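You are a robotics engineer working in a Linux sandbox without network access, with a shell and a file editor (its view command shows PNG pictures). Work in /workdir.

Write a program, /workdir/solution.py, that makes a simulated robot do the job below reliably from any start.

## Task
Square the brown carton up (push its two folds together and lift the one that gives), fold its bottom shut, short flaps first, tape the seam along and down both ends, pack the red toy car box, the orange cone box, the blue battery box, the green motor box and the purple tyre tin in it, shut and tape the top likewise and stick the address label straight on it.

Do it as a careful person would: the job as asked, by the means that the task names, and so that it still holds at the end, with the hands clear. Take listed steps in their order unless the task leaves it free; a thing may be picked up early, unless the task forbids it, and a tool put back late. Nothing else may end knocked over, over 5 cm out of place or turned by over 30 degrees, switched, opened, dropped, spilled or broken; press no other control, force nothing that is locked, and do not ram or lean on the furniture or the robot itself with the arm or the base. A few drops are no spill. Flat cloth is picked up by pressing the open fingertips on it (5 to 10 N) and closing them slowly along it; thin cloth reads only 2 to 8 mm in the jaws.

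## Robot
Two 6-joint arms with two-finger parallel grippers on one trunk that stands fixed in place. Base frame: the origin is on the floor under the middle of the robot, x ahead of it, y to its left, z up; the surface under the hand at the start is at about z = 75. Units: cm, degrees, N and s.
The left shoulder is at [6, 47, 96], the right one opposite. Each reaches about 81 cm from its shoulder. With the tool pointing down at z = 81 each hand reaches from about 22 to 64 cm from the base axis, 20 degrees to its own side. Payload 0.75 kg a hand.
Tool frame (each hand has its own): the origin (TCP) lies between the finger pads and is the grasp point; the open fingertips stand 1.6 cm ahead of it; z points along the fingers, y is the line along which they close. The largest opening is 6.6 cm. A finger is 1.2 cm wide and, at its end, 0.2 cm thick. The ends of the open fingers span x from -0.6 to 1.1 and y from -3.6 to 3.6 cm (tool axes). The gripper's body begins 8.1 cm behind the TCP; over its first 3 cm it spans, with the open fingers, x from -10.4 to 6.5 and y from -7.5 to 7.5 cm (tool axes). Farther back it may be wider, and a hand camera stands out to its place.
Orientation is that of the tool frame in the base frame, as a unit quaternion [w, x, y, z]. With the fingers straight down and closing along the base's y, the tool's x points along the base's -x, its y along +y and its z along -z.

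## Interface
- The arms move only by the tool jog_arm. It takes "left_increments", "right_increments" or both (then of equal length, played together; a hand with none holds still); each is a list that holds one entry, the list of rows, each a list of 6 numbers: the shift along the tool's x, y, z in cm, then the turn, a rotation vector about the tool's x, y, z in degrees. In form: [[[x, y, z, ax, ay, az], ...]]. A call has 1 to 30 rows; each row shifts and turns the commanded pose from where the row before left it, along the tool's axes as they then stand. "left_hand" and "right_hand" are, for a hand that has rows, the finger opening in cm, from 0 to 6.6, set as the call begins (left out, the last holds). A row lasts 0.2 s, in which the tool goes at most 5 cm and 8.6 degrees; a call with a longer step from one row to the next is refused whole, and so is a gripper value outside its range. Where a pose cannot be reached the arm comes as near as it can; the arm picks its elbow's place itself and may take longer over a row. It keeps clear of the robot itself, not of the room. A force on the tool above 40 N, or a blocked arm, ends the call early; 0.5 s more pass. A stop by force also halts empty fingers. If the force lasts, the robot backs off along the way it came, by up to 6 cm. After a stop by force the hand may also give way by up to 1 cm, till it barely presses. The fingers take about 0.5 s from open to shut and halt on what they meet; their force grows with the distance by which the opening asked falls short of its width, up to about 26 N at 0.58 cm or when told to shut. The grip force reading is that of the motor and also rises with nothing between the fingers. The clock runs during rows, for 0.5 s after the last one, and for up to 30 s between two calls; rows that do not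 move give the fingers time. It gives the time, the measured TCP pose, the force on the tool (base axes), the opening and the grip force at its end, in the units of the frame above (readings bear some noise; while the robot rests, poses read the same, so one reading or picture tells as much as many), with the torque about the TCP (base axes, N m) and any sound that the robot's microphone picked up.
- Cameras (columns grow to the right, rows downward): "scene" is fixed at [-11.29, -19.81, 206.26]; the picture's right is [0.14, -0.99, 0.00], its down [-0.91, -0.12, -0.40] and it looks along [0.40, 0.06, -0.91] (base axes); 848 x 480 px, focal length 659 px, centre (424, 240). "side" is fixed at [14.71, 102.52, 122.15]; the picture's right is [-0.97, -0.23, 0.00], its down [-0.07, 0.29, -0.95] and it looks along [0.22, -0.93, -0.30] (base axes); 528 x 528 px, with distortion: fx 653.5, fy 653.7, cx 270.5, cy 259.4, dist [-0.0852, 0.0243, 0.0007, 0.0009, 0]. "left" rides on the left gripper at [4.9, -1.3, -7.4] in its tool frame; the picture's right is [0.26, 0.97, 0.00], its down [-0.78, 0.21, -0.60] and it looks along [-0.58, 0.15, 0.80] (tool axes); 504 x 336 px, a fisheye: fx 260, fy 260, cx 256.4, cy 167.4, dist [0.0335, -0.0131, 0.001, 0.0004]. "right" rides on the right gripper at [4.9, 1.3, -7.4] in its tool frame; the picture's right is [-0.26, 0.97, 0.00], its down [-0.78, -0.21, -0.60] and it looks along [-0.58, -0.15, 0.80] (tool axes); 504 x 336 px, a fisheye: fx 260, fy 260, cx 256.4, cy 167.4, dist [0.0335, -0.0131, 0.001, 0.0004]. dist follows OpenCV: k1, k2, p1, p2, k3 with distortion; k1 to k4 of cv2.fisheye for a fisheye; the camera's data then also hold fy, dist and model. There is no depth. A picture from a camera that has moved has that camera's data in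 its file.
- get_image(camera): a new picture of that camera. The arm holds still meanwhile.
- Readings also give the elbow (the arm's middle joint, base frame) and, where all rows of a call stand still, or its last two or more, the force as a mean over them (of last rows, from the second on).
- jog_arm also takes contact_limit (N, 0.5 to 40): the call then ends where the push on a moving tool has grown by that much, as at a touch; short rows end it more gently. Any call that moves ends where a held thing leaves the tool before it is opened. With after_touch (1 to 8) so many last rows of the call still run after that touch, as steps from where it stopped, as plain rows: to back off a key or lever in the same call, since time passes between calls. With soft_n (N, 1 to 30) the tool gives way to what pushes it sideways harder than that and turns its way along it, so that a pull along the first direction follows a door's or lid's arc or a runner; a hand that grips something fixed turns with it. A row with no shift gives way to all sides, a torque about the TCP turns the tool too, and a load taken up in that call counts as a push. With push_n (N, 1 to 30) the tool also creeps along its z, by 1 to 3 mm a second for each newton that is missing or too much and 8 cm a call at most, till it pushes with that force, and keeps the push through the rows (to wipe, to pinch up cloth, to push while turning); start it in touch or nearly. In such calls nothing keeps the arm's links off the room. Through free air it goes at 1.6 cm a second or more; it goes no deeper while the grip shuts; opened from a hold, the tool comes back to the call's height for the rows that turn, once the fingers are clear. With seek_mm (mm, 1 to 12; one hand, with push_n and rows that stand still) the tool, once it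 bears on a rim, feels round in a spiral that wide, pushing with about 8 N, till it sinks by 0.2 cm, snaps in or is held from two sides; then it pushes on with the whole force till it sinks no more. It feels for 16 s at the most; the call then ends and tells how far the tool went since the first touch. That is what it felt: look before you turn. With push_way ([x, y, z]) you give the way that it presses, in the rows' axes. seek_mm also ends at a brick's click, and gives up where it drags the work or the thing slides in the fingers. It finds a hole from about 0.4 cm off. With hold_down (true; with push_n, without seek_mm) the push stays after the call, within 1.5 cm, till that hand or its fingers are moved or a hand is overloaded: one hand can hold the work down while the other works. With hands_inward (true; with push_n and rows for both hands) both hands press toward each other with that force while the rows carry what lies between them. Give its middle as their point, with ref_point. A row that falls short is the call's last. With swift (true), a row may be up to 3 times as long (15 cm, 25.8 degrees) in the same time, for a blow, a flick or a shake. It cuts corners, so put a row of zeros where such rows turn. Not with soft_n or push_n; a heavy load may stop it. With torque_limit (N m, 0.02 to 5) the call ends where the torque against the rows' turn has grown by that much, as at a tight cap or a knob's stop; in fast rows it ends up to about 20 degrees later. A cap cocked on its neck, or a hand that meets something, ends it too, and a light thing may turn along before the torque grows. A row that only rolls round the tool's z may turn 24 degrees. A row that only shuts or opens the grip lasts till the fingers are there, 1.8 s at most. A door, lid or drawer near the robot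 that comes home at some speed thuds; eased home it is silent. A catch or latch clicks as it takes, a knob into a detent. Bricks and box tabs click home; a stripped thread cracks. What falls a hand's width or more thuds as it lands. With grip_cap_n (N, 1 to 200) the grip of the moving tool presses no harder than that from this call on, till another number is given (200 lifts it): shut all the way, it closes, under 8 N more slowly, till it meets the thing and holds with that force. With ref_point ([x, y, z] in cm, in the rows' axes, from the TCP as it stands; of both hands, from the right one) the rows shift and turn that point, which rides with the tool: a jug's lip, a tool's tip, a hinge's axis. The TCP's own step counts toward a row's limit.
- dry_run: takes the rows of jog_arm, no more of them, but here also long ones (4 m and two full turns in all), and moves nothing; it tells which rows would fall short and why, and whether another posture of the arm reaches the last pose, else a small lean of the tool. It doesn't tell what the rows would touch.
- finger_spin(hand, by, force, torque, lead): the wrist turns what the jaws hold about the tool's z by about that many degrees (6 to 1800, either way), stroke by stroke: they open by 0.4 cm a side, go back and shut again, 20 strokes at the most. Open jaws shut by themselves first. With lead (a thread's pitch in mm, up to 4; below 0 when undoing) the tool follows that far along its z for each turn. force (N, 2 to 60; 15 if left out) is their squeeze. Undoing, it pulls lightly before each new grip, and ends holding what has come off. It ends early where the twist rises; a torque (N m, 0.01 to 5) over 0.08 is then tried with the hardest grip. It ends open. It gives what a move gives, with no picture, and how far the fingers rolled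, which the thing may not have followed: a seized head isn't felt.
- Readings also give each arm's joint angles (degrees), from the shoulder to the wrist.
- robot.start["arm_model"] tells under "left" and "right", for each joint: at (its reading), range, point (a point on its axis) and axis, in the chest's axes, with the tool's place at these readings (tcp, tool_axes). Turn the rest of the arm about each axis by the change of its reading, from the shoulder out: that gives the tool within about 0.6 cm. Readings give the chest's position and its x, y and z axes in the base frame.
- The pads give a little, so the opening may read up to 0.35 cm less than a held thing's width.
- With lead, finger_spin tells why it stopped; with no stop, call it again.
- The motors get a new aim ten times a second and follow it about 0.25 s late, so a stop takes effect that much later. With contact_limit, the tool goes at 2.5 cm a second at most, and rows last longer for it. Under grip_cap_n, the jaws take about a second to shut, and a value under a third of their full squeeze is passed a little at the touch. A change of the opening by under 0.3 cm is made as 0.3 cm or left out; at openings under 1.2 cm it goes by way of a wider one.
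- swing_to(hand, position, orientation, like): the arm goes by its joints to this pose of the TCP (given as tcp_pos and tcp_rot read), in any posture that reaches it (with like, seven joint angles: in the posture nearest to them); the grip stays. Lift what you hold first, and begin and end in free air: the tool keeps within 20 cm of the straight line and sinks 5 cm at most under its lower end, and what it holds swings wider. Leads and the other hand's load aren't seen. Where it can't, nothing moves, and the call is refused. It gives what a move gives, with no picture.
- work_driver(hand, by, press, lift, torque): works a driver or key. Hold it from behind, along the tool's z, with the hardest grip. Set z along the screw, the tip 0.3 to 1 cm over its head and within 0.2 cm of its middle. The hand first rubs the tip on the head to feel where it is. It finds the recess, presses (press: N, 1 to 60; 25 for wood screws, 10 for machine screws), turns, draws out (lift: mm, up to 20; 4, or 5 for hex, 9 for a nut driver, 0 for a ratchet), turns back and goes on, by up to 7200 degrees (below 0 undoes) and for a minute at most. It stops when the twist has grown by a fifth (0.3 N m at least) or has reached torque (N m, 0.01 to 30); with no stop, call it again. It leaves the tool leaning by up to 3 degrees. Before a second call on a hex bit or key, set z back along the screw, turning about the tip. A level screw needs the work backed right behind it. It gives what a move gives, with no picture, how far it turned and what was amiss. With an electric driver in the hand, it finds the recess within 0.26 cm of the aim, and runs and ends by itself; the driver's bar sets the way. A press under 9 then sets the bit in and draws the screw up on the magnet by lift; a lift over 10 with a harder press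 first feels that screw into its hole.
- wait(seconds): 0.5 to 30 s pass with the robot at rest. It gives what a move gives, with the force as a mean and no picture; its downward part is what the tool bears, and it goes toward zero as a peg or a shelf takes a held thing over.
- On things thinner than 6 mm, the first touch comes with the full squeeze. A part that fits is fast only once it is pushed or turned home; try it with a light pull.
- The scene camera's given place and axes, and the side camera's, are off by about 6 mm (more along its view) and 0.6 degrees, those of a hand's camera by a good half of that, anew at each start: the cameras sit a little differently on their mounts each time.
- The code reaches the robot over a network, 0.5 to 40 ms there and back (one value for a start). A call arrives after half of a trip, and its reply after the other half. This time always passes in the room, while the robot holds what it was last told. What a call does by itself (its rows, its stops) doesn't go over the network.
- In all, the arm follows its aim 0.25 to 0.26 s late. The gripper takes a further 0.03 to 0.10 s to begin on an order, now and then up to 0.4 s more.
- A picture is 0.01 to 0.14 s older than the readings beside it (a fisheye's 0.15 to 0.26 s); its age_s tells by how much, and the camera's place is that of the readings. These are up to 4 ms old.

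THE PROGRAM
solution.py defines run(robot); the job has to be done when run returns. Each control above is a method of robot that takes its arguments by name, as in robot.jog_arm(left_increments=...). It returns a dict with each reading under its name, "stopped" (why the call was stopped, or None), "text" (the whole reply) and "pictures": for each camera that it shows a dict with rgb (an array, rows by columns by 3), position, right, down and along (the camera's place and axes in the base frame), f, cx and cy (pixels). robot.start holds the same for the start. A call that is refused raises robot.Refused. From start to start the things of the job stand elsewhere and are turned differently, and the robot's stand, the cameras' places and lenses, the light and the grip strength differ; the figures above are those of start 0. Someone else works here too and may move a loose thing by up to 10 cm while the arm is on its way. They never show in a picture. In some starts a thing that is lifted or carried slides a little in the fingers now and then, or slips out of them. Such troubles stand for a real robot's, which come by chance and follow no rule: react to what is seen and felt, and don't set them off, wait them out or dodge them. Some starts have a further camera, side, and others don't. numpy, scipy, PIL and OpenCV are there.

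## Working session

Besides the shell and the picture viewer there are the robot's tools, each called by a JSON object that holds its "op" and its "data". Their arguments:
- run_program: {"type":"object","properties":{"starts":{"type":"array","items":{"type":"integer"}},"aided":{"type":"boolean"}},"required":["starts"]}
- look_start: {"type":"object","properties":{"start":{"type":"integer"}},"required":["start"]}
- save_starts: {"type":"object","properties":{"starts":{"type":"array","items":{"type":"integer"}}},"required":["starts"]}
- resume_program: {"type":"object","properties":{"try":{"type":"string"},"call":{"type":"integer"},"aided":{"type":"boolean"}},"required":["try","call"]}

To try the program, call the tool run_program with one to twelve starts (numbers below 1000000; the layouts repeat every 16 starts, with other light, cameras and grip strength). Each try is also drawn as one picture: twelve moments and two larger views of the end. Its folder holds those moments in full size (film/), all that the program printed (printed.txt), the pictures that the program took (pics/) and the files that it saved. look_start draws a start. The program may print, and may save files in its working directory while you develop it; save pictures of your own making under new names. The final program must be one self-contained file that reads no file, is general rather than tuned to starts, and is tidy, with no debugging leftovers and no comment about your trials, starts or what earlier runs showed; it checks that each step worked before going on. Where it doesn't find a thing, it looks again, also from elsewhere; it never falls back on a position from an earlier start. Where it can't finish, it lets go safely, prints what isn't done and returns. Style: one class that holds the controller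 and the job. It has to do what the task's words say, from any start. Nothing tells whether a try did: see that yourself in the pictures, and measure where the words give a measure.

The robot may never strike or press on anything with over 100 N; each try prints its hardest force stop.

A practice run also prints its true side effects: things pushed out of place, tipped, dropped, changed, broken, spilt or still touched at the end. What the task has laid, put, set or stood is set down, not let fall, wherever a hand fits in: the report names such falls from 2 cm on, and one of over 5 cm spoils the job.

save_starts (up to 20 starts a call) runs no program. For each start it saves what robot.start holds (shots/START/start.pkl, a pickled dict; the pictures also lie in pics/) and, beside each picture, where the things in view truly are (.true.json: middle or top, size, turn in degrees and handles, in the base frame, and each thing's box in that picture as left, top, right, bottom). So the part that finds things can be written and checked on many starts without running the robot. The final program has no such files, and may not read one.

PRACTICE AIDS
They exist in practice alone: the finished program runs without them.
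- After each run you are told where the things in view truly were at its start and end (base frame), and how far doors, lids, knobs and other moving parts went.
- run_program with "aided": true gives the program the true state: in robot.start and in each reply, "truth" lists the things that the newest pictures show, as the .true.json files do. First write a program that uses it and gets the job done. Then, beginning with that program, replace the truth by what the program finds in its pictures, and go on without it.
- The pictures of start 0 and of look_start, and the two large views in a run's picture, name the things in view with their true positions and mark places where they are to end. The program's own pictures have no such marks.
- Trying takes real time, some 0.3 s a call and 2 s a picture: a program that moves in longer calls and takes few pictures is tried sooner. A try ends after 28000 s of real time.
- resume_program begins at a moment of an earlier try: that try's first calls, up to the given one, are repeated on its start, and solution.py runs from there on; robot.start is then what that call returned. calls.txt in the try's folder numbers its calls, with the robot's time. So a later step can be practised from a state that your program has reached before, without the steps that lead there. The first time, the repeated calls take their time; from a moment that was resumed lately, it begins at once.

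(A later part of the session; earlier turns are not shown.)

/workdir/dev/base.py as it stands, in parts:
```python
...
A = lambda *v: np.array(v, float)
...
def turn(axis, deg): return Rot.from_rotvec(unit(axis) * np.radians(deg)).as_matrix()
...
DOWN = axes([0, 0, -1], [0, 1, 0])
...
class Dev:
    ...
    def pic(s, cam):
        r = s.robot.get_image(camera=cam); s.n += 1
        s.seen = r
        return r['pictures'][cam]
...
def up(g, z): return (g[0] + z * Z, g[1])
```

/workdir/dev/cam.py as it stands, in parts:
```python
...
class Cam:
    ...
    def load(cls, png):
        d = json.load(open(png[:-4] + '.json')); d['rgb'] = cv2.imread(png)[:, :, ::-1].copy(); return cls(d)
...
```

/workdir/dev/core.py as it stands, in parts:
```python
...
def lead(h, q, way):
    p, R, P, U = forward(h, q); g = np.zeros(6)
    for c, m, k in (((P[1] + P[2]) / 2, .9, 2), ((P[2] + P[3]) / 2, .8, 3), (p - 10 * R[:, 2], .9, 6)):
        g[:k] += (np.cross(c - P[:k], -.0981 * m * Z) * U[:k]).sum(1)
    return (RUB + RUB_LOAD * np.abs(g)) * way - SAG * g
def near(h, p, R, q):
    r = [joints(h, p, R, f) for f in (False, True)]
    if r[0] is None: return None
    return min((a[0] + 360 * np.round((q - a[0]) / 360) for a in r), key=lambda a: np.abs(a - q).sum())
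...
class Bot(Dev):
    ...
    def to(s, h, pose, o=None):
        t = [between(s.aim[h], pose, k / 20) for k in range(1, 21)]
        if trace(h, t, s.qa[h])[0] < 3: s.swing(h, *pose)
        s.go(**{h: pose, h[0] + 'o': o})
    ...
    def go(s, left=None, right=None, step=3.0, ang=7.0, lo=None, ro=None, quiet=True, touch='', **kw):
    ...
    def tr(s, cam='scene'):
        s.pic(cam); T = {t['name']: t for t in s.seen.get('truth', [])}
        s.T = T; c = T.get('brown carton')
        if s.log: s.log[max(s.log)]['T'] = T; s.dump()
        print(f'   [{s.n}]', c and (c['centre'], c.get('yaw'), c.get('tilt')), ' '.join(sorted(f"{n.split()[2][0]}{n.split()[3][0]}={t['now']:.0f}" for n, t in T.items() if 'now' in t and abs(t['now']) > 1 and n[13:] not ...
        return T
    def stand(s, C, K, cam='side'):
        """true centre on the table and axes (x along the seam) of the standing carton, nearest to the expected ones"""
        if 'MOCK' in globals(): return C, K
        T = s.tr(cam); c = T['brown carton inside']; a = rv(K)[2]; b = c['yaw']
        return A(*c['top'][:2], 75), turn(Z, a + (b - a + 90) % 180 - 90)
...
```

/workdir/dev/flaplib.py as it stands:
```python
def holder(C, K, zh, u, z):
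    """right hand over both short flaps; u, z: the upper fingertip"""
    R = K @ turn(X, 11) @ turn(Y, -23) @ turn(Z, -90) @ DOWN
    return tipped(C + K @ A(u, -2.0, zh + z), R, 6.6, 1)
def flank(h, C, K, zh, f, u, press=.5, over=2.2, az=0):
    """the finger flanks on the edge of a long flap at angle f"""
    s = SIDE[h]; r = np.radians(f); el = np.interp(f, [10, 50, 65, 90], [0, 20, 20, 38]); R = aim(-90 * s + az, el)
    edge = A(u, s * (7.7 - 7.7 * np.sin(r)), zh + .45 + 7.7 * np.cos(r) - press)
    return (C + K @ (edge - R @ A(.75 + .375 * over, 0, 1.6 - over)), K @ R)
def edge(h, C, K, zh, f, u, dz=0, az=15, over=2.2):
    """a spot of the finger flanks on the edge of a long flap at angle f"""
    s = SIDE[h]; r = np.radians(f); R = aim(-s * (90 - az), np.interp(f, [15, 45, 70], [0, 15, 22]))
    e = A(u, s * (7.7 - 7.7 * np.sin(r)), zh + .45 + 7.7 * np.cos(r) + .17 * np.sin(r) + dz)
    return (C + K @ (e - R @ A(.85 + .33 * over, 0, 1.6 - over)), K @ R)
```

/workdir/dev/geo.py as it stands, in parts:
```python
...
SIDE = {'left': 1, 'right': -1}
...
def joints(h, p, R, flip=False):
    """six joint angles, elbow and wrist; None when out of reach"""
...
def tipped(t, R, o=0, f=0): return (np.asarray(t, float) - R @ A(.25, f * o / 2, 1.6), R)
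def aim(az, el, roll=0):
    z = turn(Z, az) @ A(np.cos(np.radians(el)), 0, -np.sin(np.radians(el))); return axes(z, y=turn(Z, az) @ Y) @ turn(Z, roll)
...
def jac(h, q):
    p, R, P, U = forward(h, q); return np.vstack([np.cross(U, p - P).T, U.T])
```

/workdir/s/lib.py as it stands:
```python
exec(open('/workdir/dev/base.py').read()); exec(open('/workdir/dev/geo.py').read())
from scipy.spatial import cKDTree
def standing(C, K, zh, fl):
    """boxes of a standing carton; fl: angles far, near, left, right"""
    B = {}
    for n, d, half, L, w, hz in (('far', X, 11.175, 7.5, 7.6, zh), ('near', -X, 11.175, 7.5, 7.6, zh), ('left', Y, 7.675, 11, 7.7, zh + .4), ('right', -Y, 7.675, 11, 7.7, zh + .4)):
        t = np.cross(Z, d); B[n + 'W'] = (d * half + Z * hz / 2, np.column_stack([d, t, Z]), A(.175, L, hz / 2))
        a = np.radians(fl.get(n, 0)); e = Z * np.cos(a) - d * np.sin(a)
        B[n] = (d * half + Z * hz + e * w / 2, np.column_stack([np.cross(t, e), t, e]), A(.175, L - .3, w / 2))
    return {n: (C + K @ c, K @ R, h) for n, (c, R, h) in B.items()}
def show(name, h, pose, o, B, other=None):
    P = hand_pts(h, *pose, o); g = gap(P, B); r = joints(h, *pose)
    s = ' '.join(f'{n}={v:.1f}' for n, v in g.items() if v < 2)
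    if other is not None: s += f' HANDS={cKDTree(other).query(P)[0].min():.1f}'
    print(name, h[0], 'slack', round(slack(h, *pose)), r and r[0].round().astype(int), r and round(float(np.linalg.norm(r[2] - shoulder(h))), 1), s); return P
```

{"op": "resume_program", "data": {"try": "043_start11", "call": 133, "aided": true}}

```text
start 11: the program ran to its end; ended at 187 s after 8 calls; force stops 0; side effects: parcel front bottom is still touched; parcel does not stay where it was left; picture: runs/045_start11/film.png
truly, at the start (base frame, cm): brown carton middle [41.1, -3.0, 75.2], turned -92.0 degrees; red toy car box middle [27.7, 29.3, 77.2], turned -90.0 degrees; brown carton inside top [36.6, -2.9, 82.8], turned -92.0 degrees; orange cone box middle [35.1, 29.7, 77.0], turned -90.0 degrees; blue battery box middle [42.0, 26.5, 77.2], turned -90.0 degrees; green motor box middle [36.1, 18.5, 76.9], turned -90.0 degrees; purple tyre tin middle [28.1, 18.1, 77.2], turned -90.0 degrees; address label middle [53.8, 17.8, 82.5], turned -86.0 degrees; grey order tray middle [34.5, 24.5, 75.6], turned -90.0 degrees; brown carton left bottom flap middle [32.7, 0.8, 75.8], turned to 0.0 degrees (shut 90.0, open 0.0); brown carton front bottom flap middle [32.2, -2.7, 75.2], turned to 0.0 degrees (shut 90.0, open 0.0); brown carton left wall middle [41.2, 0.5, 75.8], turned to 2.0 degrees (shut 90.0, open 0.0); label feeder middle [56.4, 18.0, 78.7], turned -86.0 degrees; remote control middle [56.2, 44.0, 76.3], turned -86.0 degrees; brown carton back bottom flap middle [31.8, -17.7, 76.1], turned to 0.0 degrees (shut 90.0, open 0.0); brown carton left top flap middle [49.7, 0.2, 75.8], turned to 0.0 degrees (shut 90.0, open 0.0)
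truly, at the end (base frame, cm): brown carton middle [41.6, -6.7, 88.0], turned 176.0 degrees; red toy car box middle [27.7, 29.3, 77.2], turned -90.0 degrees; brown carton inside top [41.2, -14.5, 92.3], turned 176.0 degrees; orange cone box middle [35.1, 29.8, 77.0], turned -90.0 degrees; green motor box middle [36.1, 18.6, 76.9], turned -90.0 degrees; purple tyre tin middle [28.2, 18.1, 77.2], turned -90.0 degrees; address label middle [53.8, 17.8, 82.5], turned -86.0 degrees; brown carton left bottom flap middle [48.3, -14.9, 92.1], turned to 91.7 degrees (shut 90.0, open 0.0); brown carton front bottom flap middle [41.9, -8.1, 96.7], turned to 18.3 degrees (shut 90.0, open 0.0); brown carton left wall middle [51.8, -15.2, 87.4], turned to 87.3 degrees (shut 90.0, open 0.0); brown carton back bottom flap middle [40.2, -22.3, 96.6], turned to -1.2 degrees (shut 90.0, open 0.0); brown carton right bottom flap middle [33.4, -14.1, 94.0], turned to 73.1 degrees (shut 90.0, open 0.0); brown carton back wall middle [39.8, -22.0, 87.8], turned to 92.7 degrees (shut 90.0, open 0.0); brown carton left top flap middle [51.4, -15.0, 78.9], turned to -0.0 degrees (shut 90.0, open 0.0); brown carton front top flap middle [41.2, -5.9, 79.2], turned to -8.9 degrees (shut 90.0, open 0.0); brown carton right wall middle [29.5, -13.6, 88.4], turned to 87.2 degrees (shut 90.0, open 0.0)
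truly, parts that move: brown carton left bottom flap turns from 90 (shut) to 0 (open) degrees: 0 at the start, 0 to 108.2 on the way, 91.7 at the end; brown carton front bottom flap turns from 90 (shut) to 0 (open) degrees: 0 at the start, -1.3 to 18.3 on the way, 18.3 at the end; brown carton left wall turns from 90 (shut) to 0 (open) degrees: 2 at the start, 2 to 87.4 on the way, 87.3 at the end; brown carton back bottom flap turns from 90 (shut) to 0 (open) degrees: 0 at the start, -1.2 to 0 on the way, -1.2 at the end; brown carton left top flap turns from 90 (shut) to 0 (open) degrees: 0 at the start, 0 to 0 on the way, -0 at the end; brown carton back wall turns from 90 (shut) to 0 (open) degrees: 92.6 at the start, 92.6 to 92.7 on the way, 92.7 at the end; brown carton right bottom flap turns from 90 (shut) to 0 (open) degrees: 96.2 at the start, 73 to 96.3 on the way, 73.1 at the end; brown carton right wall turns from 90 (shut) to 0 (open) degrees: 87.4 at the start, 87.2 to 87.4 on the way, 87.2 at the end
   [134] ([40.0, -3.5, 87.6], -178.0, 90) bb=-1 fb=-1 lb=108 rb=96 rw=87 
   feel l #136 hit=True at 2.16 [ 47.52  -3.93 101.92] [0.2 0.4 1.3]
#137 l p=[ 48.6  -8.6 101.4] e=[0.6 0.5 2.7] r=[-1 -1  1] F=[-5 10  7] o=0.0 j=[ 45  40  70 -77 -27  68] 
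   [138] ([41.2, -4.2, 87.6], 176.0, 90) bb=-1 bt=3 fb=18 lb=108 rb=96 rw=87 
   [140] ([41.1, -4.4, 87.6], 176.0, 90) bb=-1 fb=17 ft=-2 lb=92 rb=73 
#141 l p=[ 49.6 -11.5 101. ] e=[1.5 0.5 8.2] r=[-5 -4  2] F=[ 3  4 25] o=0.0 j=[  47   46   56 -103  -23   95] 
   SHORT t: 187.4
left_tcp_pos: [49.63, -11.54, 100.97]
left_tcp_rot: [0.5, 0.476, 0.642, -0.335]
left_force: [2.8, 4.4, 24.6]
left_torque: [0.2, -0.21, 0.09]
left_opening: 0.0
left_finger_force: 19.6
left_joint angles: [47.4, 45.6, 0.0, 56.3, -103.4, -22.7, 94.9]
left_elbow: [23.3, 28.18, 112.7]
right_tcp_p
```

```bash
cd /workdir; ls runs/045*/film; dev/m -r 045 2 750 film/2,5/340,100,600,300 side/1/150,150,400,340 film/11/340,100,600,300
```

```text
00_174s.png
01_174s.png
02_174s.png
03_185s.png
04_185s.png
05_185s.png
06_185s.png
07_185s.png
08_185s.png
09_187s.png
10_187s.png
11_187s.png
/workdir/runs/045_start11 4 (1154, 1500, 3)
```

View /workdir/v/a.png

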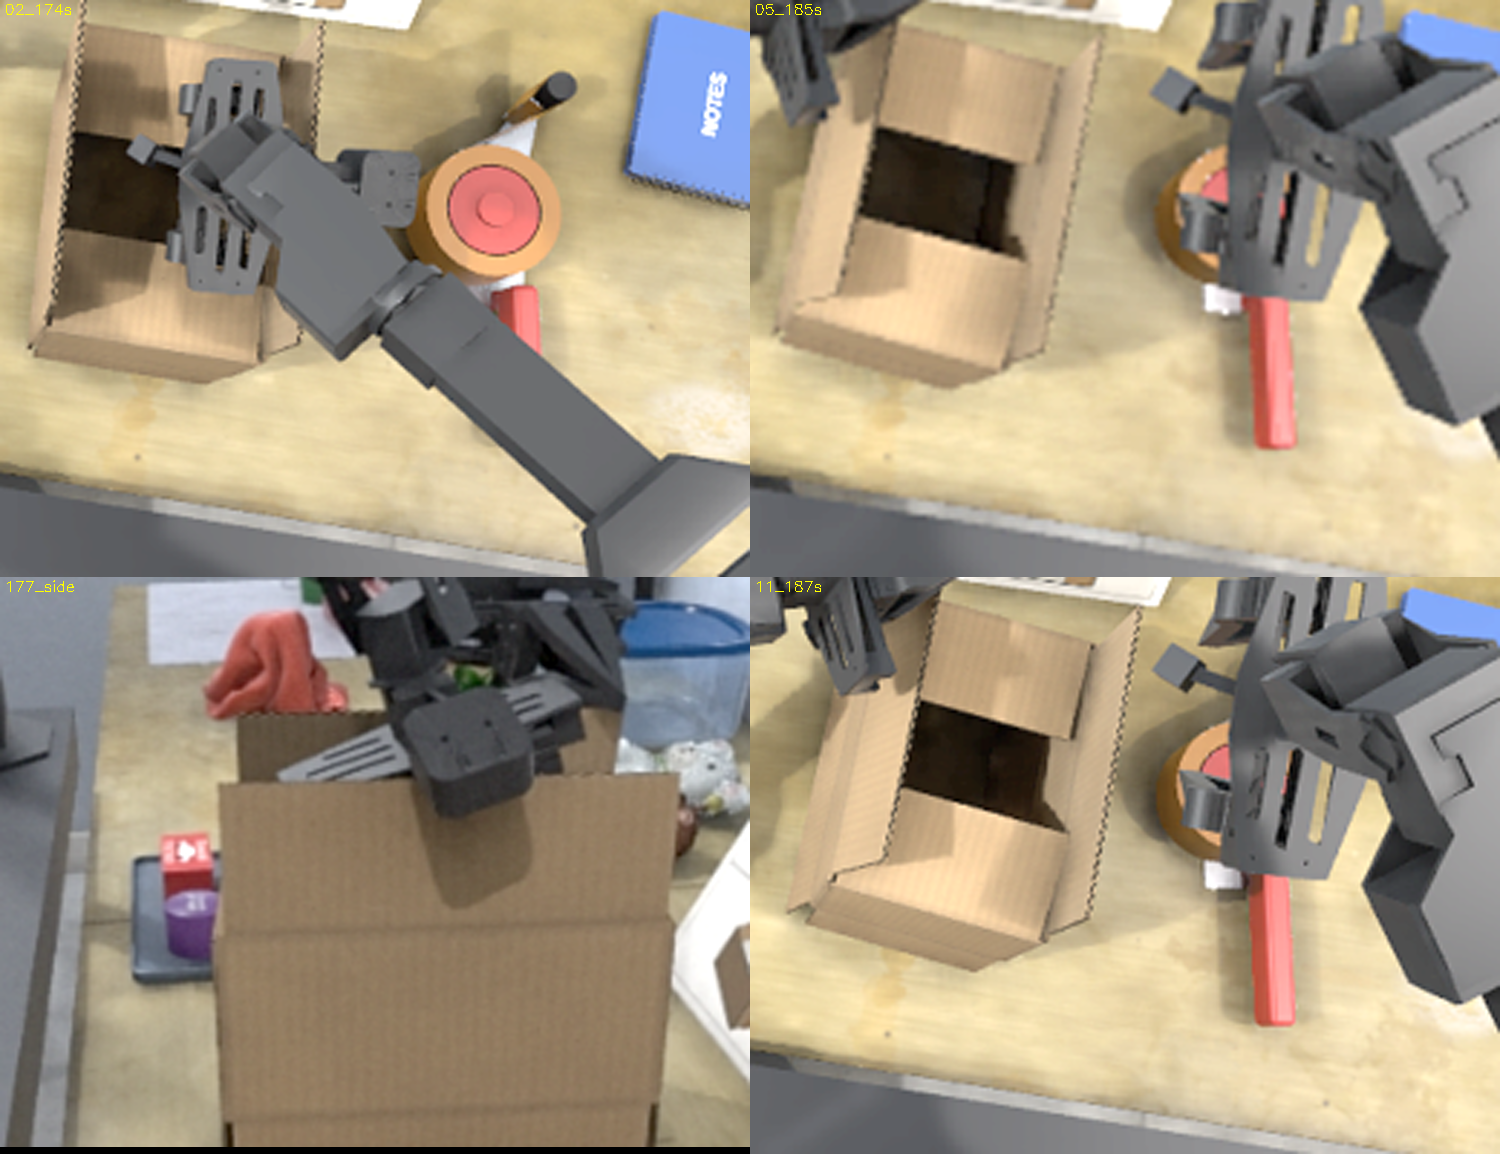

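```bash
cd /workdir; cat >> dev/flaplib.py <<'E'
def pinch(h, C, K, zh, f, u=-9.2, r=5.2, el=8):
    """the jaws on the near end of a long flap at angle f"""
    s = SIDE[h]; T = turn(X, s * f)
    return (C + K @ (A(u, s * 7.67, zh + .4) + r * T @ Z), K @ T @ aim(0, el))
E
cat > dev/e29.py <<'E'
FROM='043'; CALL=130
def run(robot):
    d = Bot(robot); C, K = d.stand(A(40.6, -11.2, 75), np.eye(3)); zh = 17.35
    R = K @ turn(Y, -12) @ turn(Z, -90) @ DOWN
    H = lambda u, z, v=-3.2: tipped(C + K @ A(u, v, zh + z), R, 6.6, 1)
    B = lambda f, u=-9.2: pinch('left', C, K, zh, f, u)
    d.to('left', B(0, -16), 4); d.go(left=B(0), step=1.5, quiet=False); d.go(left=[B(0)] * 3, lo=0, touch='l', quiet=False); d.tr('side')
    d.go(left=[B(f) for f in range(5, 51, 5)], touch='l', quiet=False); T = d.tr('side')
    d.go(right=[H(4, 5), H(2, 13), up(H(2, 13, -12), 8)], step=2); d.tr('side')
    d.go(left=[B(f) for f in range(55, 81, 5)], touch='l', quiet=False); d.tr('side')
    d.go(left=[B(f) for f in range(75, 44, -10)], touch='l'); d.go(left=[B(45)] * 2, lo=3); d.go(left=B(45, -16)); d.to('left', (A(30, 8, 105), aim(-30, 20)))
    C, K = d.stand(C, K); D = lambda f, u=-9.2: pinch('right', C, K, zh, f, u)
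    d.to('right', up(D(0, -16), 12), 4); d.go(right=D(0, -16)); d.go(right=D(0), step=1.5, quiet=False); d.go(right=[D(0)] * 3, ro=0, touch='r', quiet=False); d.tr('side')
    d.go(right=[D(f) for f in range(5, 81, 5)], touch='r', quiet=False); d.tr('side')
    d.go(right=[D(f) for f in range(75, 44, -10)], touch='r'); d.go(right=[D(45)] * 2, ro=3); d.go(right=D(45, -16)); d.to('right', (A(30, -30, 105), aim(30, 40)))
    C, K = d.stand(C, K)
    P = lambda v, z: tipped(C + K @ A(-2, v, zh + .62 + .6 + z), K @ aim(-70, 22))
    d.to('left', P(4, 10), 0); d.go(left=P(-3.5, 7)); d.go(left=P(-3.5, -3), step=.7, touch='l', quiet=False); d.tr('side'); d.pic('left'); d.tr('scene'); print(d.T.get('red tape gun'))
E
dev/b core turnlib flaplib e29; dev/mock 168.26 2>&1 | tail -8
```

```text
None
mock ok
```

{"op": "resume_program", "data": {"try": "043_start11", "call": 130, "aided": true}}

```text
start 11: the program ran to its end; ended at 181 s after 9 calls; force stops 0; side effects: parcel front bottom is still touched; picture: runs/046_start11/film.png
truly, at the start (base frame, cm): brown carton middle [41.1, -3.0, 75.2], turned -92.0 degrees; red toy car box middle [27.7, 29.3, 77.2], turned -90.0 degrees; brown carton inside top [36.6, -2.9, 82.8], turned -92.0 degrees; orange cone box middle [35.1, 29.7, 77.0], turned -90.0 degrees; blue battery box middle [42.0, 26.5, 77.2], turned -90.0 degrees; green motor box middle [36.1, 18.5, 76.9], turned -90.0 degrees; purple tyre tin middle [28.1, 18.1, 77.2], turned -90.0 degrees; address label middle [53.8, 17.8, 82.5], turned -86.0 degrees; grey order tray middle [34.5, 24.5, 75.6], turned -90.0 degrees; brown carton left bottom flap middle [32.7, 0.8, 75.8], turned to 0.0 degrees (shut 90.0, open 0.0); brown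 carton front bottom flap middle [32.2, -2.7, 75.2], turned to 0.0 degrees (shut 90.0, open 0.0); brown carton left wall middle [41.2, 0.5, 75.8], turned to 2.0 degrees (shut 90.0, open 0.0); label feeder middle [56.4, 18.0, 78.7], turned -86.0 degrees; remote control middle [56.2, 44.0, 76.3], turned -86.0 degrees; brown carton back bottom flap middle [31.8, -17.7, 76.1], turned to 0.0 degrees (shut 90.0, open 0.0); brown carton left top flap middle [49.7, 0.2, 75.8], turned to 0.0 degrees (shut 90.0, open 0.0)
truly, at the end (base frame, cm): brown carton middle [40.1, -3.7, 87.6], turned -176.0 degrees; red toy car box middle [27.7, 29.3, 77.2], turned -90.0 degrees; brown carton inside top [40.7, -11.4, 92.1], turned -176.0 degrees; orange cone box middle [35.1, 29.8, 77.0], turned -90.0 degrees; blue battery box middle [42.0, 26.6, 77.2], turned -90.0 degrees; green motor box middle [36.1, 18.6, 76.9], turned -90.0 degrees; purple tyre tin middle [28.2, 18.1, 77.2], turned -90.0 degrees; address label middle [53.8, 17.8, 82.5], turned -86.0 degrees; brown carton right bottom flap middle [33.0, -12.1, 92.7], turned to 83.7 degrees (shut 90.0, open 0.0); brown carton front bottom flap middle [40.3, -6.3, 95.5], turned to 43.5 degrees (shut 90.0, open 0.0); brown carton right wall middle [29.2, -12.2, 87.6], turned to 87.4 degrees (shut 90.0, open 0.0); brown carton back bottom flap middle [40.6, -19.1, 96.5], turned to -1.2 degrees (shut 90.0, open 0.0); brown carton left bottom flap middle [47.7, -10.7, 92.4], turned to 88.6 degrees (shut 90.0, open 0.0); brown carton back wall middle [40.6, -19.1, 87.6], turned to 92.6 degrees (shut 90.0, open 0.0); brown carton right top flap middle [29.2, -12.2, 79.2], turned to 0.2 degrees (shut 90.0, open 0.0); brown carton front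 top flap middle [40.1, -3.7, 78.8], turned to 0.7 degrees (shut 90.0, open 0.0)
truly, parts that move: brown carton left bottom flap turns from 90 (shut) to 0 (open) degrees: 0 at the start, 0 to 108.1 on the way, 88.6 at the end; brown carton front bottom flap turns from 90 (shut) to 0 (open) degrees: 0 at the start, -3.1 to 43.5 on the way, 43.5 at the end; brown carton left wall turns from 90 (shut) to 0 (open) degrees: 2 at the start, 2 to 87.4 on the way, 87.4 at the end; brown carton back bottom flap turns from 90 (shut) to 0 (open) degrees: 0 at the start, -1.2 to 0 on the way, -1.2 at the end; brown carton left top flap turns from 90 (shut) to 0 (open) degrees: 0 at the start, 0 to 0 on the way, 0 at the end; brown carton right bottom flap turns from 90 (shut) to 0 (open) degrees: 57.8 at the start, 57.8 to 103.3 on the way, 83.7 at the end; brown carton back wall turns from 90 (shut) to 0 (open) degrees: 92.9 at the start, 92.6 to 92.9 on the way, 92.6 at the end; brown carton right wall turns from 90 (shut) to 0 (open) degrees: 87.1 at the start, 87.1 to 87.4 on the way, 87.4 at the end
   [131] ([40.0, -3.5, 87.6], -178.0, 90) bb=-1 fb=-1 lb=106 rb=103 rw=87 
#133 l p=[30.9 -4.  98.4] e=[ 0.  -0.2  0.5] r=[0 0 0] F=[-2  8  2] o=4.0 j=[ 84  43  72  96 -83 -65] 
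#134 l p=[30.9 -4.1 98.4] e=[ 0.1 -0.2  0.5] r=[ 0 -1 -1] F=[ 1 -3  7] o=0.2 j=[ 84  43  73  95 -83 -65] 
   [135] ([40.0, -3.6, 87.6], -178.0, 90) bb=-1 fb=-3 lb=108 rb=100 rw=87 
#136 l p=[31.1 -7.3 97.5] e=[0.1 0.5 1.4] r=[-3 -1  1] F=[-3 20  8] o=0.4 j=[  85   58   46   95  -92 -122] 
   [137] ([40.2, -3.9, 87.6], -176.0, 90) bb=-1 bt=1 fb=35 lb=108 rb=96 rw=87 
   [139] ([40.1, -3.7, 87.6], -176.0, 90) bb=-1 fb=44 lb=89 rb=84 rw=87 
   LIMIT left -1 [  85.   71.   31.   92.  -94. -158.]
```

```bash
cd /workdir; python3 - <<'E'
s=open('dev/flaplib.py').read()
s=s.replace("r=5.2, el=8):","r=5.2, el=-3):").replace("K @ T @ aim(0, el))","K @ T @ aim(-s * 6 * np.sin(np.radians(f)), el))")
open('dev/flaplib.py','w').write(s)
E
sed -i 's/range(5, 51, 5)/range(5, 46, 5)/; s/range(55, 81, 5)\], touch=.l./range(50, 86, 5)], touch="l"/' dev/e29.py; dev/b core turnlib flaplib e29; dev/mock 168.26 2>&1 | tail -8; python3 - <<'E'
exec(open('/workdir/s/lib.py').read()); exec(open('/workdir/dev/flaplib.py').read())
for h in SIDE:
  for f in (0,45,85):
    p=pinch(h,A(40.2,-11.3,75),turn(Z,2),17.35,f); r=joints(h,*p); print(h,f,r[0].round(),r[2].round(1))
E
```

```text
None
mock ok
left 0 [ 85.  47.  73. -94.  89. 121.] [10.8 -4.7 96.9]
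left 45 [ 85.  51.  66. -93.  82.  72.] [10.9 -6.5 96.7]
left 85 [ 85.  57.  57. -87.  82.  29.] [11.  -8.6 95.2]
right 0 [  79.   15.  137. -103.   87.  153.] [ 11.3 -20.   96.9]
right 45 [  80.   17.  133. -105.   81.  107.] [ 11.3 -18.1  96.7]
right 85 [  80.   22.  129. -101.   78.   67.] [ 11.3 -16.   95.2]
```

{"op": "resume_program", "data": {"try": "043_start11", "call": 130, "aided": true}}

```text
start 11: the program crashed; ended at 191 s after 17 calls; force stops 0; side effects: none; picture: runs/047_start11/film.png
truly, at the start (base frame, cm): brown carton middle [41.1, -3.0, 75.2], turned -92.0 degrees; red toy car box middle [27.7, 29.3, 77.2], turned -90.0 degrees; brown carton inside top [36.6, -2.9, 82.8], turned -92.0 degrees; orange cone box middle [35.1, 29.7, 77.0], turned -90.0 degrees; blue battery box middle [42.0, 26.5, 77.2], turned -90.0 degrees; green motor box middle [36.1, 18.5, 76.9], turned -90.0 degrees; purple tyre tin middle [28.1, 18.1, 77.2], turned -90.0 degrees; address label middle [53.8, 17.8, 82.5], turned -86.0 degrees; grey order tray middle [34.5, 24.5, 75.6], turned -90.0 degrees; brown carton left bottom flap middle [32.7, 0.8, 75.8], turned to 0.0 degrees (shut 90.0, open 0.0); brown carton front bottom flap middle [32.2, -2.7, 75.2], turned to 0.0 degrees (shut 90.0, open 0.0); brown carton left wall middle [41.2, 0.5, 75.8], turned to 2.0 degrees (shut 90.0, open 0.0); label feeder middle [56.4, 18.0, 78.7], turned -86.0 degrees; remote control middle [56.2, 44.0, 76.3], turned -86.0 degrees; brown carton back bottom flap middle [31.8, -17.7, 76.1], turned to 0.0 degrees (shut 90.0, open 0.0); brown carton left top flap middle [49.7, 0.2, 75.8], turned to 0.0 degrees (shut 90.0, open 0.0)
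truly, at the end (base frame, cm): brown carton middle [39.9, 0.9, 87.6], turned 147.0 degrees; red toy car box middle [27.7, 29.3, 77.2], turned -90.0 degrees; brown carton inside top [35.8, -5.6, 92.1], turned 147.0 degrees; orange cone box middle [35.1, 29.8, 77.0], turned -90.0 degrees; blue battery box middle [42.0, 26.6, 77.2], turned -90.0 degrees; green motor box middle [36.1, 18.6, 76.9], turned -90.0 degrees; address label middle [53.8, 17.8, 82.5], turned -86.0 degrees; brown carton front bottom flap middle [39.2, -0.2, 96.3], turned to 20.6 degrees (shut 90.0, open 0.0); brown carton right bottom flap middle [29.1, -1.4, 93.3], turned to 75.6 degrees (shut 90.0, open 0.0); brown carton right wall middle [26.1, 0.7, 87.6], turned to 87.4 degrees (shut 90.0, open 0.0); brown carton back bottom flap middle [31.0, -11.7, 96.5], turned to -1.1 degrees (shut 90.0, open 0.0); brown carton left bottom flap middle [41.8, -9.2, 92.4], turned to 88.2 degrees (shut 90.0, open 0.0); brown carton back wall middle [31.1, -11.7, 87.6], turned to 92.6 degrees (shut 90.0, open 0.0); brown carton right top flap middle [26.1, 0.7, 79.2], turned to 0.2 degrees (shut 90.0, open 0.0); brown carton front top flap middle [39.9, 0.9, 78.8], turned to 0.4 degrees (shut 90.0, open 0.0); brown carton left wall middle [44.9, -11.5, 87.6], turned to 87.4 degrees (shut 90.0, open 0.0)
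truly, parts that move: brown carton left bottom flap turns from 90 (shut) to 0 (open) degrees: 0 at the start, 0 to 108.5 on the way, 88.2 at the end; brown carton front bottom flap turns from 90 (shut) to 0 (open) degrees: 0 at the start, -2.4 to 56.5 on the way, 20.6 at the end; brown carton left wall turns from 90 (shut) to 0 (open) degrees: 2 at the start, 2 to 87.4 on the way, 87.4 at the end; brown carton back bottom flap turns from 90 (shut) to 0 (open) degrees: 0 at the start, -1.2 to 0 on the way, -1.1 at the end; brown carton left top flap turns from 90 (shut) to 0 (open) degrees: 0 at the start, 0 to 0 on the way, 0 at the end; brown carton back wall turns from 90 (shut) to 0 (open) degrees: 92.6 at the start, 88.7 to 92.6 on the way, 92.6 at the end; brown carton right bottom flap turns from 90 (shut) to 0 (open) degrees: 102.6 at the start, 75.6 to 102.6 on the way, 75.6 at the end; brown carton right wall turns from 90 (shut) to 0 (open) degrees: 87.3 at the start, 87.3 to 91.3 on the way, 87.4 at the end
   [131] ([40.0, -3.5, 87.6], -178.0, 90) bb=-1 fb=-1 lb=106 rb=103 rw=87 
#133 l p=[30.9 -3.8 98.1] e=[0.1 0.  0.1] r=[0 0 0] F=[-2  8  2] o=4.0 j=[ 84  47  74  85 -89 -59] 
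#134 l p=[31.  -4.  98.1] e=[ 0.1 -0.1  0.2] r=[1 0 0] F=[-1  8  4] o=0.2 j=[ 84  47  74  86 -88 -60] 
   [135] ([40.0, -3.4, 87.6], -178.0, 90) bb=-1 fb=-2 lb=108 rb=96 rw=87 
#136 l p=[31.3 -7.  97.5] e=[0.3 0.6 1.1] r=[-2 -1  1] F=[-4 18  8] o=0.4 j=[  84   50   67   87  -83 -106] 
   [137] ([40.2, -4.0, 87.6], -178.0, 90) bb=-1 bt=3 fb=32 lb=108 rb=96 rw=87 
   [139] ([40.2, -4.0, 87.6], -178.0, 90) bb=-1 fb=39 lb=88 rb=83 rw=87 
#140 l p=[31.5 -9.  96.2] e=[0.5 0.  3. ] r=[-6 -2  0] F=[ 1  8 15] o=0.6 j=[  84   54   57   91  -82 -147] 
   [141] ([40.9, -5.5, 87.7], 175.0, 90) bb=-1 fb=56 lb=87 rb=88 rw=91 
   [146] ([39.9, 0.9, 87.6], 147.0, 90) bb=-1 fb=21 lb=88 rb=76 rw=87 
Traceback (most recent call last):
  File "solution.py", line 328, in run
    d.to('right', up(D(0, -16), 12), 4); d.go(right=D(0, -16)); d.go(right=D(0), step=1.5, quiet=False); d.go(right=[D(0)] * 3, ro=0, touch='r', quiet=False); d.tr('side')
    ~~~~^^^^^^^^^^^^^^^^^^^^^^^^^^^^^^^
  File "solution.py", line 217, in to
    if trace(h, t, s.qa[h])[0] < 3: s.swing(h, *pose)
                                    ~~~~~~~^^^^^^^^^^
  File "solution.py", line 271, in swing
    s.last = s.robot.swing_to(hand=h, position=[float(v) for v in p], orientation=[float(v) for v in np.roll(Rot.from_matrix(R).as_quat(), 1)], like=[float(v) for v in np.insert(q, 2, 0)])
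             ~~~~~~~~~~~~~~~~^^^^^^^^^^^^^^^^^^^^^^^^^^^^^^^^^^^^^^^^^^^^^^^^^^^^^^^^^^^^^^^^^^^^^^^^^^^^^^^^^^^^^^^^^^^^^^^^^^^^^^^^^^^^^^^^^^^^^^^^^^^^^^^^^^^^^^^^^^^^^^^^^^^^^^^^^^^^^^^
Refused: it found no way there; nothing moved
```

```bash
cd /workdir; cat > s/kp.py <<'E'
exec(open('s/lib.py').read()); exec(open('dev/core.py').read().split('class Bot')[0])
import glob
rows=[]
for f in sorted(glob.glob('runs/04[5-9]*/cmd.pkl')):
    L=pickle.load(open(f,'rb')); prev=None
    for t in sorted(L):
        st=L[t]
        if 'read' not in st: continue
        r=st['read']
        for h in SIDE:
            q=np.delete(np.array(r[h+'_joint angles'],float),2); qa=st['qa'][h]
            if np.abs(q-qa).max()<1e-6: continue
            qc=near(h,*st['cmd'][h],q); J=jac(h,q); J[:3]/=100
            tau=J.T@np.r_[r[h+'_force'],r[h+'_torque']]
            rows.append((f[5:8],st['n'],h,q,qc,qa,tau,lead(h,q,np.zeros(6)),st['way'][h]))
seen=set()
for f,n,h,q,qc,qa,tau,sag,way in rows:
    k=tuple(q.round(1))
    if k in seen: continue
    seen.add(k); print(f,n,h[0],'q-qc+sag',(q-qc+sag).round(2),'tau',tau.round(2),'way',way.round())
E
python3 s/kp.py
```

```text
045 135 r q-qc+sag [-0.02 -0.94 -0.98 -0.05  0.44  0.13] tau [-0.18 -2.79 -2.07 -0.23 -0.28 -0.04] way [ 1.  1.  1. -1. -1.  1.]
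045 136 r q-qc+sag [-0.02 -0.94 -0.98 -0.15  0.44  0.23] tau [-0.05 -0.33  0.52  0.06  0.38  0.02] way [ 1.  1.  1. -1. -1.  1.]
045 137 l q-qc+sag [-0.73 -3.02 -0.69 -2.89  0.22  2.99] tau [-1.18 -5.57 -1.84  0.31 -0.8  -0.03] way [ 1.  1. -1. -1.  1.  1.]
045 137 r q-qc+sag [-0.22 -0.94 -0.98 -0.45  0.64  0.33] tau [-1.27 -0.19  0.45 -0.39  0.36 -0.01] way [ 1.  1.  1. -1. -1.  1.]
045 139 l q-qc+sag [-0.73 -2.92 -0.89 -3.09  0.32  3.19] tau [-1.45 -4.69 -1.77  0.32 -0.53 -0.03] way [ 1.  1. -1. -1.  1.  1.]
046 132 r q-qc+sag [-0.12 -1.04 -0.98 -0.05  0.54  0.13] tau [-0.22 -2.16 -1.49 -0.26 -0.16  0.  ] way [ 1.  1.  1. -1. -1.  1.]
046 134 l q-qc+sag [ 0.11 -1.17 -0.77 -0.74 -0.12 -0.48] tau [ 0.6  -3.74 -2.48 -1.33  0.21 -0.07] way [-1.  1.  1. -1.  1.  1.]
046 134 r q-qc+sag [-0.02 -1.04 -0.98 -0.05  0.54  0.13] tau [-0.43 -1.59 -1.22 -0.4  -0.19 -0.06] way [ 1.  1.  1. -1. -1.  1.]
046 136 l q-qc+sag [-0.33 -2.84  1.54 -0.5  -0.62  2.5 ] tau [-3.18 -5.38 -0.92 -0.25 -4.13  0.43] way [ 1.  1. -1. -1. -1. -1.]
046 136 r q-qc+sag [-0.82 -0.94 -0.88 -0.25  0.54  0.23] tau [-3.01 -2.2  -0.28 -0.52  0.25  0.08] way [ 1.  1.  1. -1. -1.  1.]
046 138 l q-qc+sag [-0.23 -2.24  1.34 -0.8  -0.22  1.6 ] tau [-2.07 -3.02 -0.76 -0.48 -2.16  0.23] way [ 1.  1. -1. -1. -1. -1.]
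047 134 l q-qc+sag [-0.19 -1.1   0.05 -0.4  -0.02 -0.87] tau [-1.47 -2.17  0.05 -0.19 -1.92 -0.03] way [-0.  1. -1.  1.  1. -1.]
047 136 l q-qc+sag [-0.44 -2.22  0.86 -0.42 -1.25  1.64] tau [-3.08 -5.38 -0.49  0.2  -4.64  0.46] way [ 1.  1. -1.  1.  1. -1.]
047 136 r q-qc+sag [-0.62 -0.94 -0.88 -0.15  0.54  0.13] tau [-2.58 -2.04 -0.06 -0.47  0.29  0.02] way [ 1.  1.  1. -1. -1.  1.]
047 138 l q-qc+sag [-0.44 -1.83  0.56 -0.72 -0.45  0.34] tau [-1.98 -3.39 -0.73 -0.34 -2.45  0.18] way [ 1.  1. -1.  1.  1. -1.]
047 140 l q-qc+sag [-0.67 -3.67  0.48 -1.87  0.01  4.32] tau [-2.79 -9.78 -4.67 -1.78 -2.52  1.07] way [ 1.  1. -1.  1. -1. -1.]
047 140 r q-qc+sag [ 0.04  0.94  0.33 -0.05 -0.02  0.18] tau [ 0.36  1.73  1.04  0.22 -0.24 -0.01] way [-1. -1. -1.  1.  1. -1.]
047 142 l q-qc+sag [-0.2   0.48 -0.4  -0.08  0.49 -0.92] tau [ 2.21 -1.03 -2.25 -1.14  2.16  0.03] way [ 0. -1.  1. -1. -1.  1.]
047 142 r q-qc+sag [ 0.04  0.84  0.23 -0.05 -0.02  0.18] tau [-0.17  1.33  0.38 -0.04 -0.53  0.03] way [-1. -1. -1.  1.  1. -1.]
047 143 r q-qc+sag [ 0.04  0.84  0.13 -0.05 -0.02  0.18] tau [-0.08  1.29  0.2  -0.04 -0.63  0.  ] way [-1. -1. -1.  1.  1. -1.]
047 144 r q-qc+sag [ 0.04  0.74  0.13 -0.05 -0.02  0.18] tau [ 0.33  0.67 -0.2   0.11 -0.61  0.03] way [-1. -1. -1.  1.  1. -1.]
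047 145 r q-qc+sag [ 0.04  0.74  0.03 -0.05 -0.02  0.18] tau [ 0.36  0.71 -0.21  0.16 -0.65  0.05] way [-1. -1. -1.  1.  1. -1.]
```

```bash
cd /workdir; sed -i 's/u=-9.2, r=5.2/u=-9.8, r=5.8/' dev/flaplib.py; cat > dev/e30.py <<'E'
FROM='043'; CALL=130
def run(robot):
    d = Bot(robot); C, K = d.stand(A(40.6, -11.2, 75), np.eye(3)); zh = 17.35
    R = K @ turn(Y, -12) @ turn(Z, -90) @ DOWN
    H = lambda u, z, v=-3.2: tipped(C + K @ A(u, v, zh + z), R, 6.6, 1)
    B = lambda f, u=-9.8: up(pinch('left', C, K, zh, f, u), -.4 - f / 90)
    T = lambda f, dz=0: tipped(C + K @ A(2.5, 7.4 - 6.2 * np.sin(np.radians(f)), zh + .6 + 6.2 * np.cos(np.radians(f)) + dz), K @ turn(Z, -90) @ DOWN)
    d.to('left', B(0, -16), 4); d.go(left=B(0), step=1.5); d.go(left=[B(0)] * 3, lo=0, touch='l')
    d.go(left=[B(f) for f in range(5, 41, 5)], touch='l', quiet=False); d.tr('side')
    d.go(right=[H(4, 5), H(2, 10)], step=2); d.go(left=[B(f) for f in range(45, 61, 5)], touch='l', quiet=False); d.tr('side')
    d.go(right=T(55, 4), ro=0); d.go(right=[T(55), T(62, -.8)], step=.7, touch='r', quiet=False); d.tr('side')
    d.go(left=[B(55)] * 3, lo=3); d.go(left=B(55, -17)); d.tr('side')
    d.go(right=[T(f, -1) for f in range(65, 91, 5)], touch='r', quiet=False); d.tr('side')
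    d.go(right=[T(70), T(50), T(50, 7)], left=(A(26, 12, 107), aim(-30, 10)))
    C, K = d.stand(C, K); D = lambda f, u=-9.8: up(pinch('right', C, K, zh, f, u), -.2 - f / 130)
    P = lambda v, z: tipped(C + K @ A(1, v, zh + .62 + .6 + z), K @ aim(-70, 22))
    d.to('right', up(D(0, -14), 12), 4); d.to('left', P(10, 10), 0); d.go(right=[up(D(0, -16), 5), D(0, -16)]); d.go(right=D(0), step=1.5); d.go(right=[D(0)] * 3, ro=0, touch='r'); d.tr('side')
    d.go(right=[D(f) for f in range(5, 61, 5)], touch='r', quiet=False); d.tr('side')
    d.go(left=P(-4, 7)); d.go(left=P(-4, 2), step=.7, touch='l', quiet=False); d.tr('side')
    d.go(right=[D(57)] * 3, ro=3); d.go(right=D(57, -17)); d.tr('side')
    d.go(left=P(-3.5, -3), step=.7, touch='l', quiet=False); d.to('right', (A(26, -32, 105), aim(30, 40))); d.tr('side'); d.pic('left'); d.tr('scene'); print(d.T.get('red tape gun'))
E
dev/b core turnlib flaplib e30; dev/mock 168.26 2>&1 | tail -8
```

```text
   LIMIT right -99 [ 46.  43.  30.   0. 108. 136.]
```

```bash
cd /workdir; sed -i 's/+ dz), K @ turn(Z, -90) @ DOWN)/+ dz), K @ turn(X, 12) @ turn(Y, -15) @ turn(Z, -90) @ DOWN)/' dev/e30.py; dev/b core turnlib flaplib e30; dev/mock 168.26 2>&1 | tail -8
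```

```text
None
mock ok
```

{"op": "resume_program", "data": {"try": "043_start11", "call": 130, "aided": true}}

```text
start 11: the program ran to its end; ended at 213 s after 34 calls; force stops 0; side effects: parcel back bottom is still touched; parcel front bottom is still touched; picture: runs/048_start11/film.png
truly, at the start (base frame, cm): brown carton middle [41.1, -3.0, 75.2], turned -92.0 degrees; red toy car box middle [27.7, 29.3, 77.2], turned -90.0 degrees; brown carton inside top [36.6, -2.9, 82.8], turned -92.0 degrees; orange cone box middle [35.1, 29.7, 77.0], turned -90.0 degrees; blue battery box middle [42.0, 26.5, 77.2], turned -90.0 degrees; green motor box middle [36.1, 18.5, 76.9], turned -90.0 degrees; purple tyre tin middle [28.1, 18.1, 77.2], turned -90.0 degrees; address label middle [53.8, 17.8, 82.5], turned -86.0 degrees; grey order tray middle [34.5, 24.5, 75.6], turned -90.0 degrees; brown carton left bottom flap middle [32.7, 0.8, 75.8], turned to 0.0 degrees (shut 90.0, open 0.0); brown carton front bottom flap middle [32.2, -2.7, 75.2], turned to 0.0 degrees (shut 90.0, open 0.0); brown carton left wall middle [41.2, 0.5, 75.8], turned to 2.0 degrees (shut 90.0, open 0.0); label feeder middle [56.4, 18.0, 78.7], turned -86.0 degrees; remote control middle [56.2, 44.0, 76.3], turned -86.0 degrees; brown carton back bottom flap middle [31.8, -17.7, 76.1], turned to 0.0 degrees (shut 90.0, open 0.0); brown carton left top flap middle [49.7, 0.2, 75.8], turned to 0.0 degrees (shut 90.0, open 0.0)
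truly, at the end (base frame, cm): brown carton middle [36.4, -6.6, 87.6], turned 164.0 degrees; red toy car box middle [27.7, 29.3, 77.2], turned -90.0 degrees; brown carton inside top [34.2, -14.0, 92.1], turned 164.0 degrees; orange cone box middle [35.1, 29.8, 77.0], turned -90.0 degrees; blue battery box middle [42.0, 26.6, 77.2], turned -90.0 degrees; green motor box middle [36.1, 18.6, 76.9], turned -90.0 degrees; purple tyre tin middle [28.2, 18.1, 77.2], turned -90.0 degrees; address label middle [53.8, 17.8, 82.5], turned -86.0 degrees; brown carton back bottom flap middle [32.9, -19.0, 95.5], turned to 41.2 degrees (shut 90.0, open 0.0); brown carton left bottom flap middle [41.3, -16.1, 92.5], turned to 86.6 degrees (shut 90.0, open 0.0); brown carton right wall middle [23.5, -10.9, 87.6], turned to 90.4 degrees (shut 90.0, open 0.0); brown carton right bottom flap middle [27.2, -11.9, 92.6], turned to 85.5 degrees (shut 90.0, open 0.0); brown carton back wall middle [32.2, -21.4, 87.6], turned to 89.6 degrees (shut 90.0, open 0.0); brown carton front bottom flap middle [35.9, -8.2, 96.1], turned to 26.5 degrees (shut 90.0, open 0.0); brown carton left wall middle [45.0, -17.2, 87.6], turned to 90.4 degrees (shut 90.0, open 0.0); brown carton right top flap middle [23.5, -10.9, 79.1], turned to 0.2 degrees (shut 90.0, open 0.0)
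truly, parts that move: brown carton left bottom flap turns from 90 (shut) to 0 (open) degrees: 0 at the start, 0 to 108.2 on the way, 86.6 at the end; brown carton front bottom flap turns from 90 (shut) to 0 (open) degrees: 0 at the start, -2 to 56.4 on the way, 26.5 at the end; brown carton left wall turns from 90 (shut) to 0 (open) degrees: 2 at the start, 2 to 90.5 on the way, 90.4 at the end; brown carton back bottom flap turns from 90 (shut) to 0 (open) degrees: 0 at the start, -1.2 to 43.1 on the way, 41.2 at the end; brown carton left top flap turns from 90 (shut) to 0 (open) degrees: 0 at the start, 0 to 0 on the way, 0 at the end; brown carton back wall turns from 90 (shut) to 0 (open) degrees: 92.6 at the start, 89.5 to 92.6 on the way, 89.6 at the end; brown carton right bottom flap turns from 90 (shut) to 0 (open) degrees: 102.6 at the start, 79.4 to 102.6 on the way, 85.5 at the end; brown carton right wall turns from 90 (shut) to 0 (open) degrees: 87.3 at the start, 87.3 to 90.5 on the way, 90.4 at the end
   [131] ([40.0, -3.5, 87.6], -178.0, 90) bb=-1 fb=-1 lb=106 rb=103 rw=87 
#135 l p=[30.6 -7.2 97.9] e=[0.2 0.4 1.5] r=[-3 -1  1] F=[-5 19 10] o=0.4 j=[  85   50   66   86  -84 -101] 
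   [136] ([40.3, -4.4, 87.6], -177.0, 90) bb=-1 bt=5 fb=27 lb=108 rb=96 rw=87 
#138 l p=[30.6 -8.9 96.5] e=[0.2 0.  1.9] r=[-2 -2  0] F=[-2 10 11] o=0.3 j=[  85   53   61   88  -82 -124] 
   [139] ([40.4, -4.6, 87.6], -179.0, 90) bb=-1 fb=55 lb=89 rb=86 rw=87 
#141 r p=[42.6 -9.8 96.8] e=[0.3 0.  0.3] r=[1 0 0] F=[3 4 5] o=0.0 j=[ 46  21  82  -2  58 137] 
   [142] ([40.4, -4.7, 87.6], -179.0, 90) bb=-1 fb=56 lb=89 rb=86 rw=87 
   [145] ([37.7, -7.9, 89.1], 173.0, 89) bb=-1 fb=40 ft=-8 lb=88 rb=83 rw=88 
#146 r p=[ 42.8 -10.3  94.6] e=[0.4 0.2 1.2] r=[ 2 -1  0] F=[ 4  5 12] o=0.0 j=[ 46  21  86  -2  52 136] 
   [147] ([37.9, -9.1, 88.6], 168.0, 90) bb=-1 fb=46 ft=-10 lb=88 rb=86 rw=89 
   [149] ([36.8, -11.0, 87.6], 158.0, 90) bb=-1 fb=28 ft=-2 lb=88 rb=80 rw=87 
   [155] ([36.4, -9.2, 87.7], 162.0, 90) fb=28 lb=88 rb=79 rw=87 
#156 r p=[ 24.2 -16.8  97.6] e=[0.3 0.  2.6] r=[ 7 -4 -1] F=[ -2 -17  31] o=1.1 j=[ 92  23 118 -75 101  91] 
   [157] ([36.7, -5.3, 87.2], 164.0, 88) bb=19 fb=18 lb=81 rb=81 rw=90 
#159 l p=[ 33.4 -21.1 100.5] e=[ 0.1 -0.3  4.1] r=[-4 -2  0] F=[-5 12 17] o=0.0 j=[  60   50   48 -113  -32  104] 
   [160] ([36.7, -5.6, 87.3], 164.0, 89) bb=27 fb=22 lb=84 rb=83 rw=90 
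   [163] ([36.3, -7.0, 87.6], 164.0, 90) bb=43 fb=22 lb=87 rb=86 rw=90 
#164 l p=[ 33.3 -21.4  99.7] e=[-0.3 -1.1  8.3] r=[-7 -3  0] F=[ 3 -8 34] o=0.0 j=[  61   50   50 -102  -30   92] 
   SHORT t: 212.8
left_tcp_pos: [33.3, -21.44, 99.72]
left_tcp_rot: [0.439, 0.586, 0.537, -0.419]
left_force: [3.3, -7.5, 34.4]
left_torque: [2.71, -0.23, -0.57]
left_opening: 0.0
left_finger_force: 25.7
left_joint angles: [60.6, 50.5, 0.0, 50.0, -102.4, -30.2, 91.5]
left_elbow: [19.21, 23.49, 110.49]
right_
```

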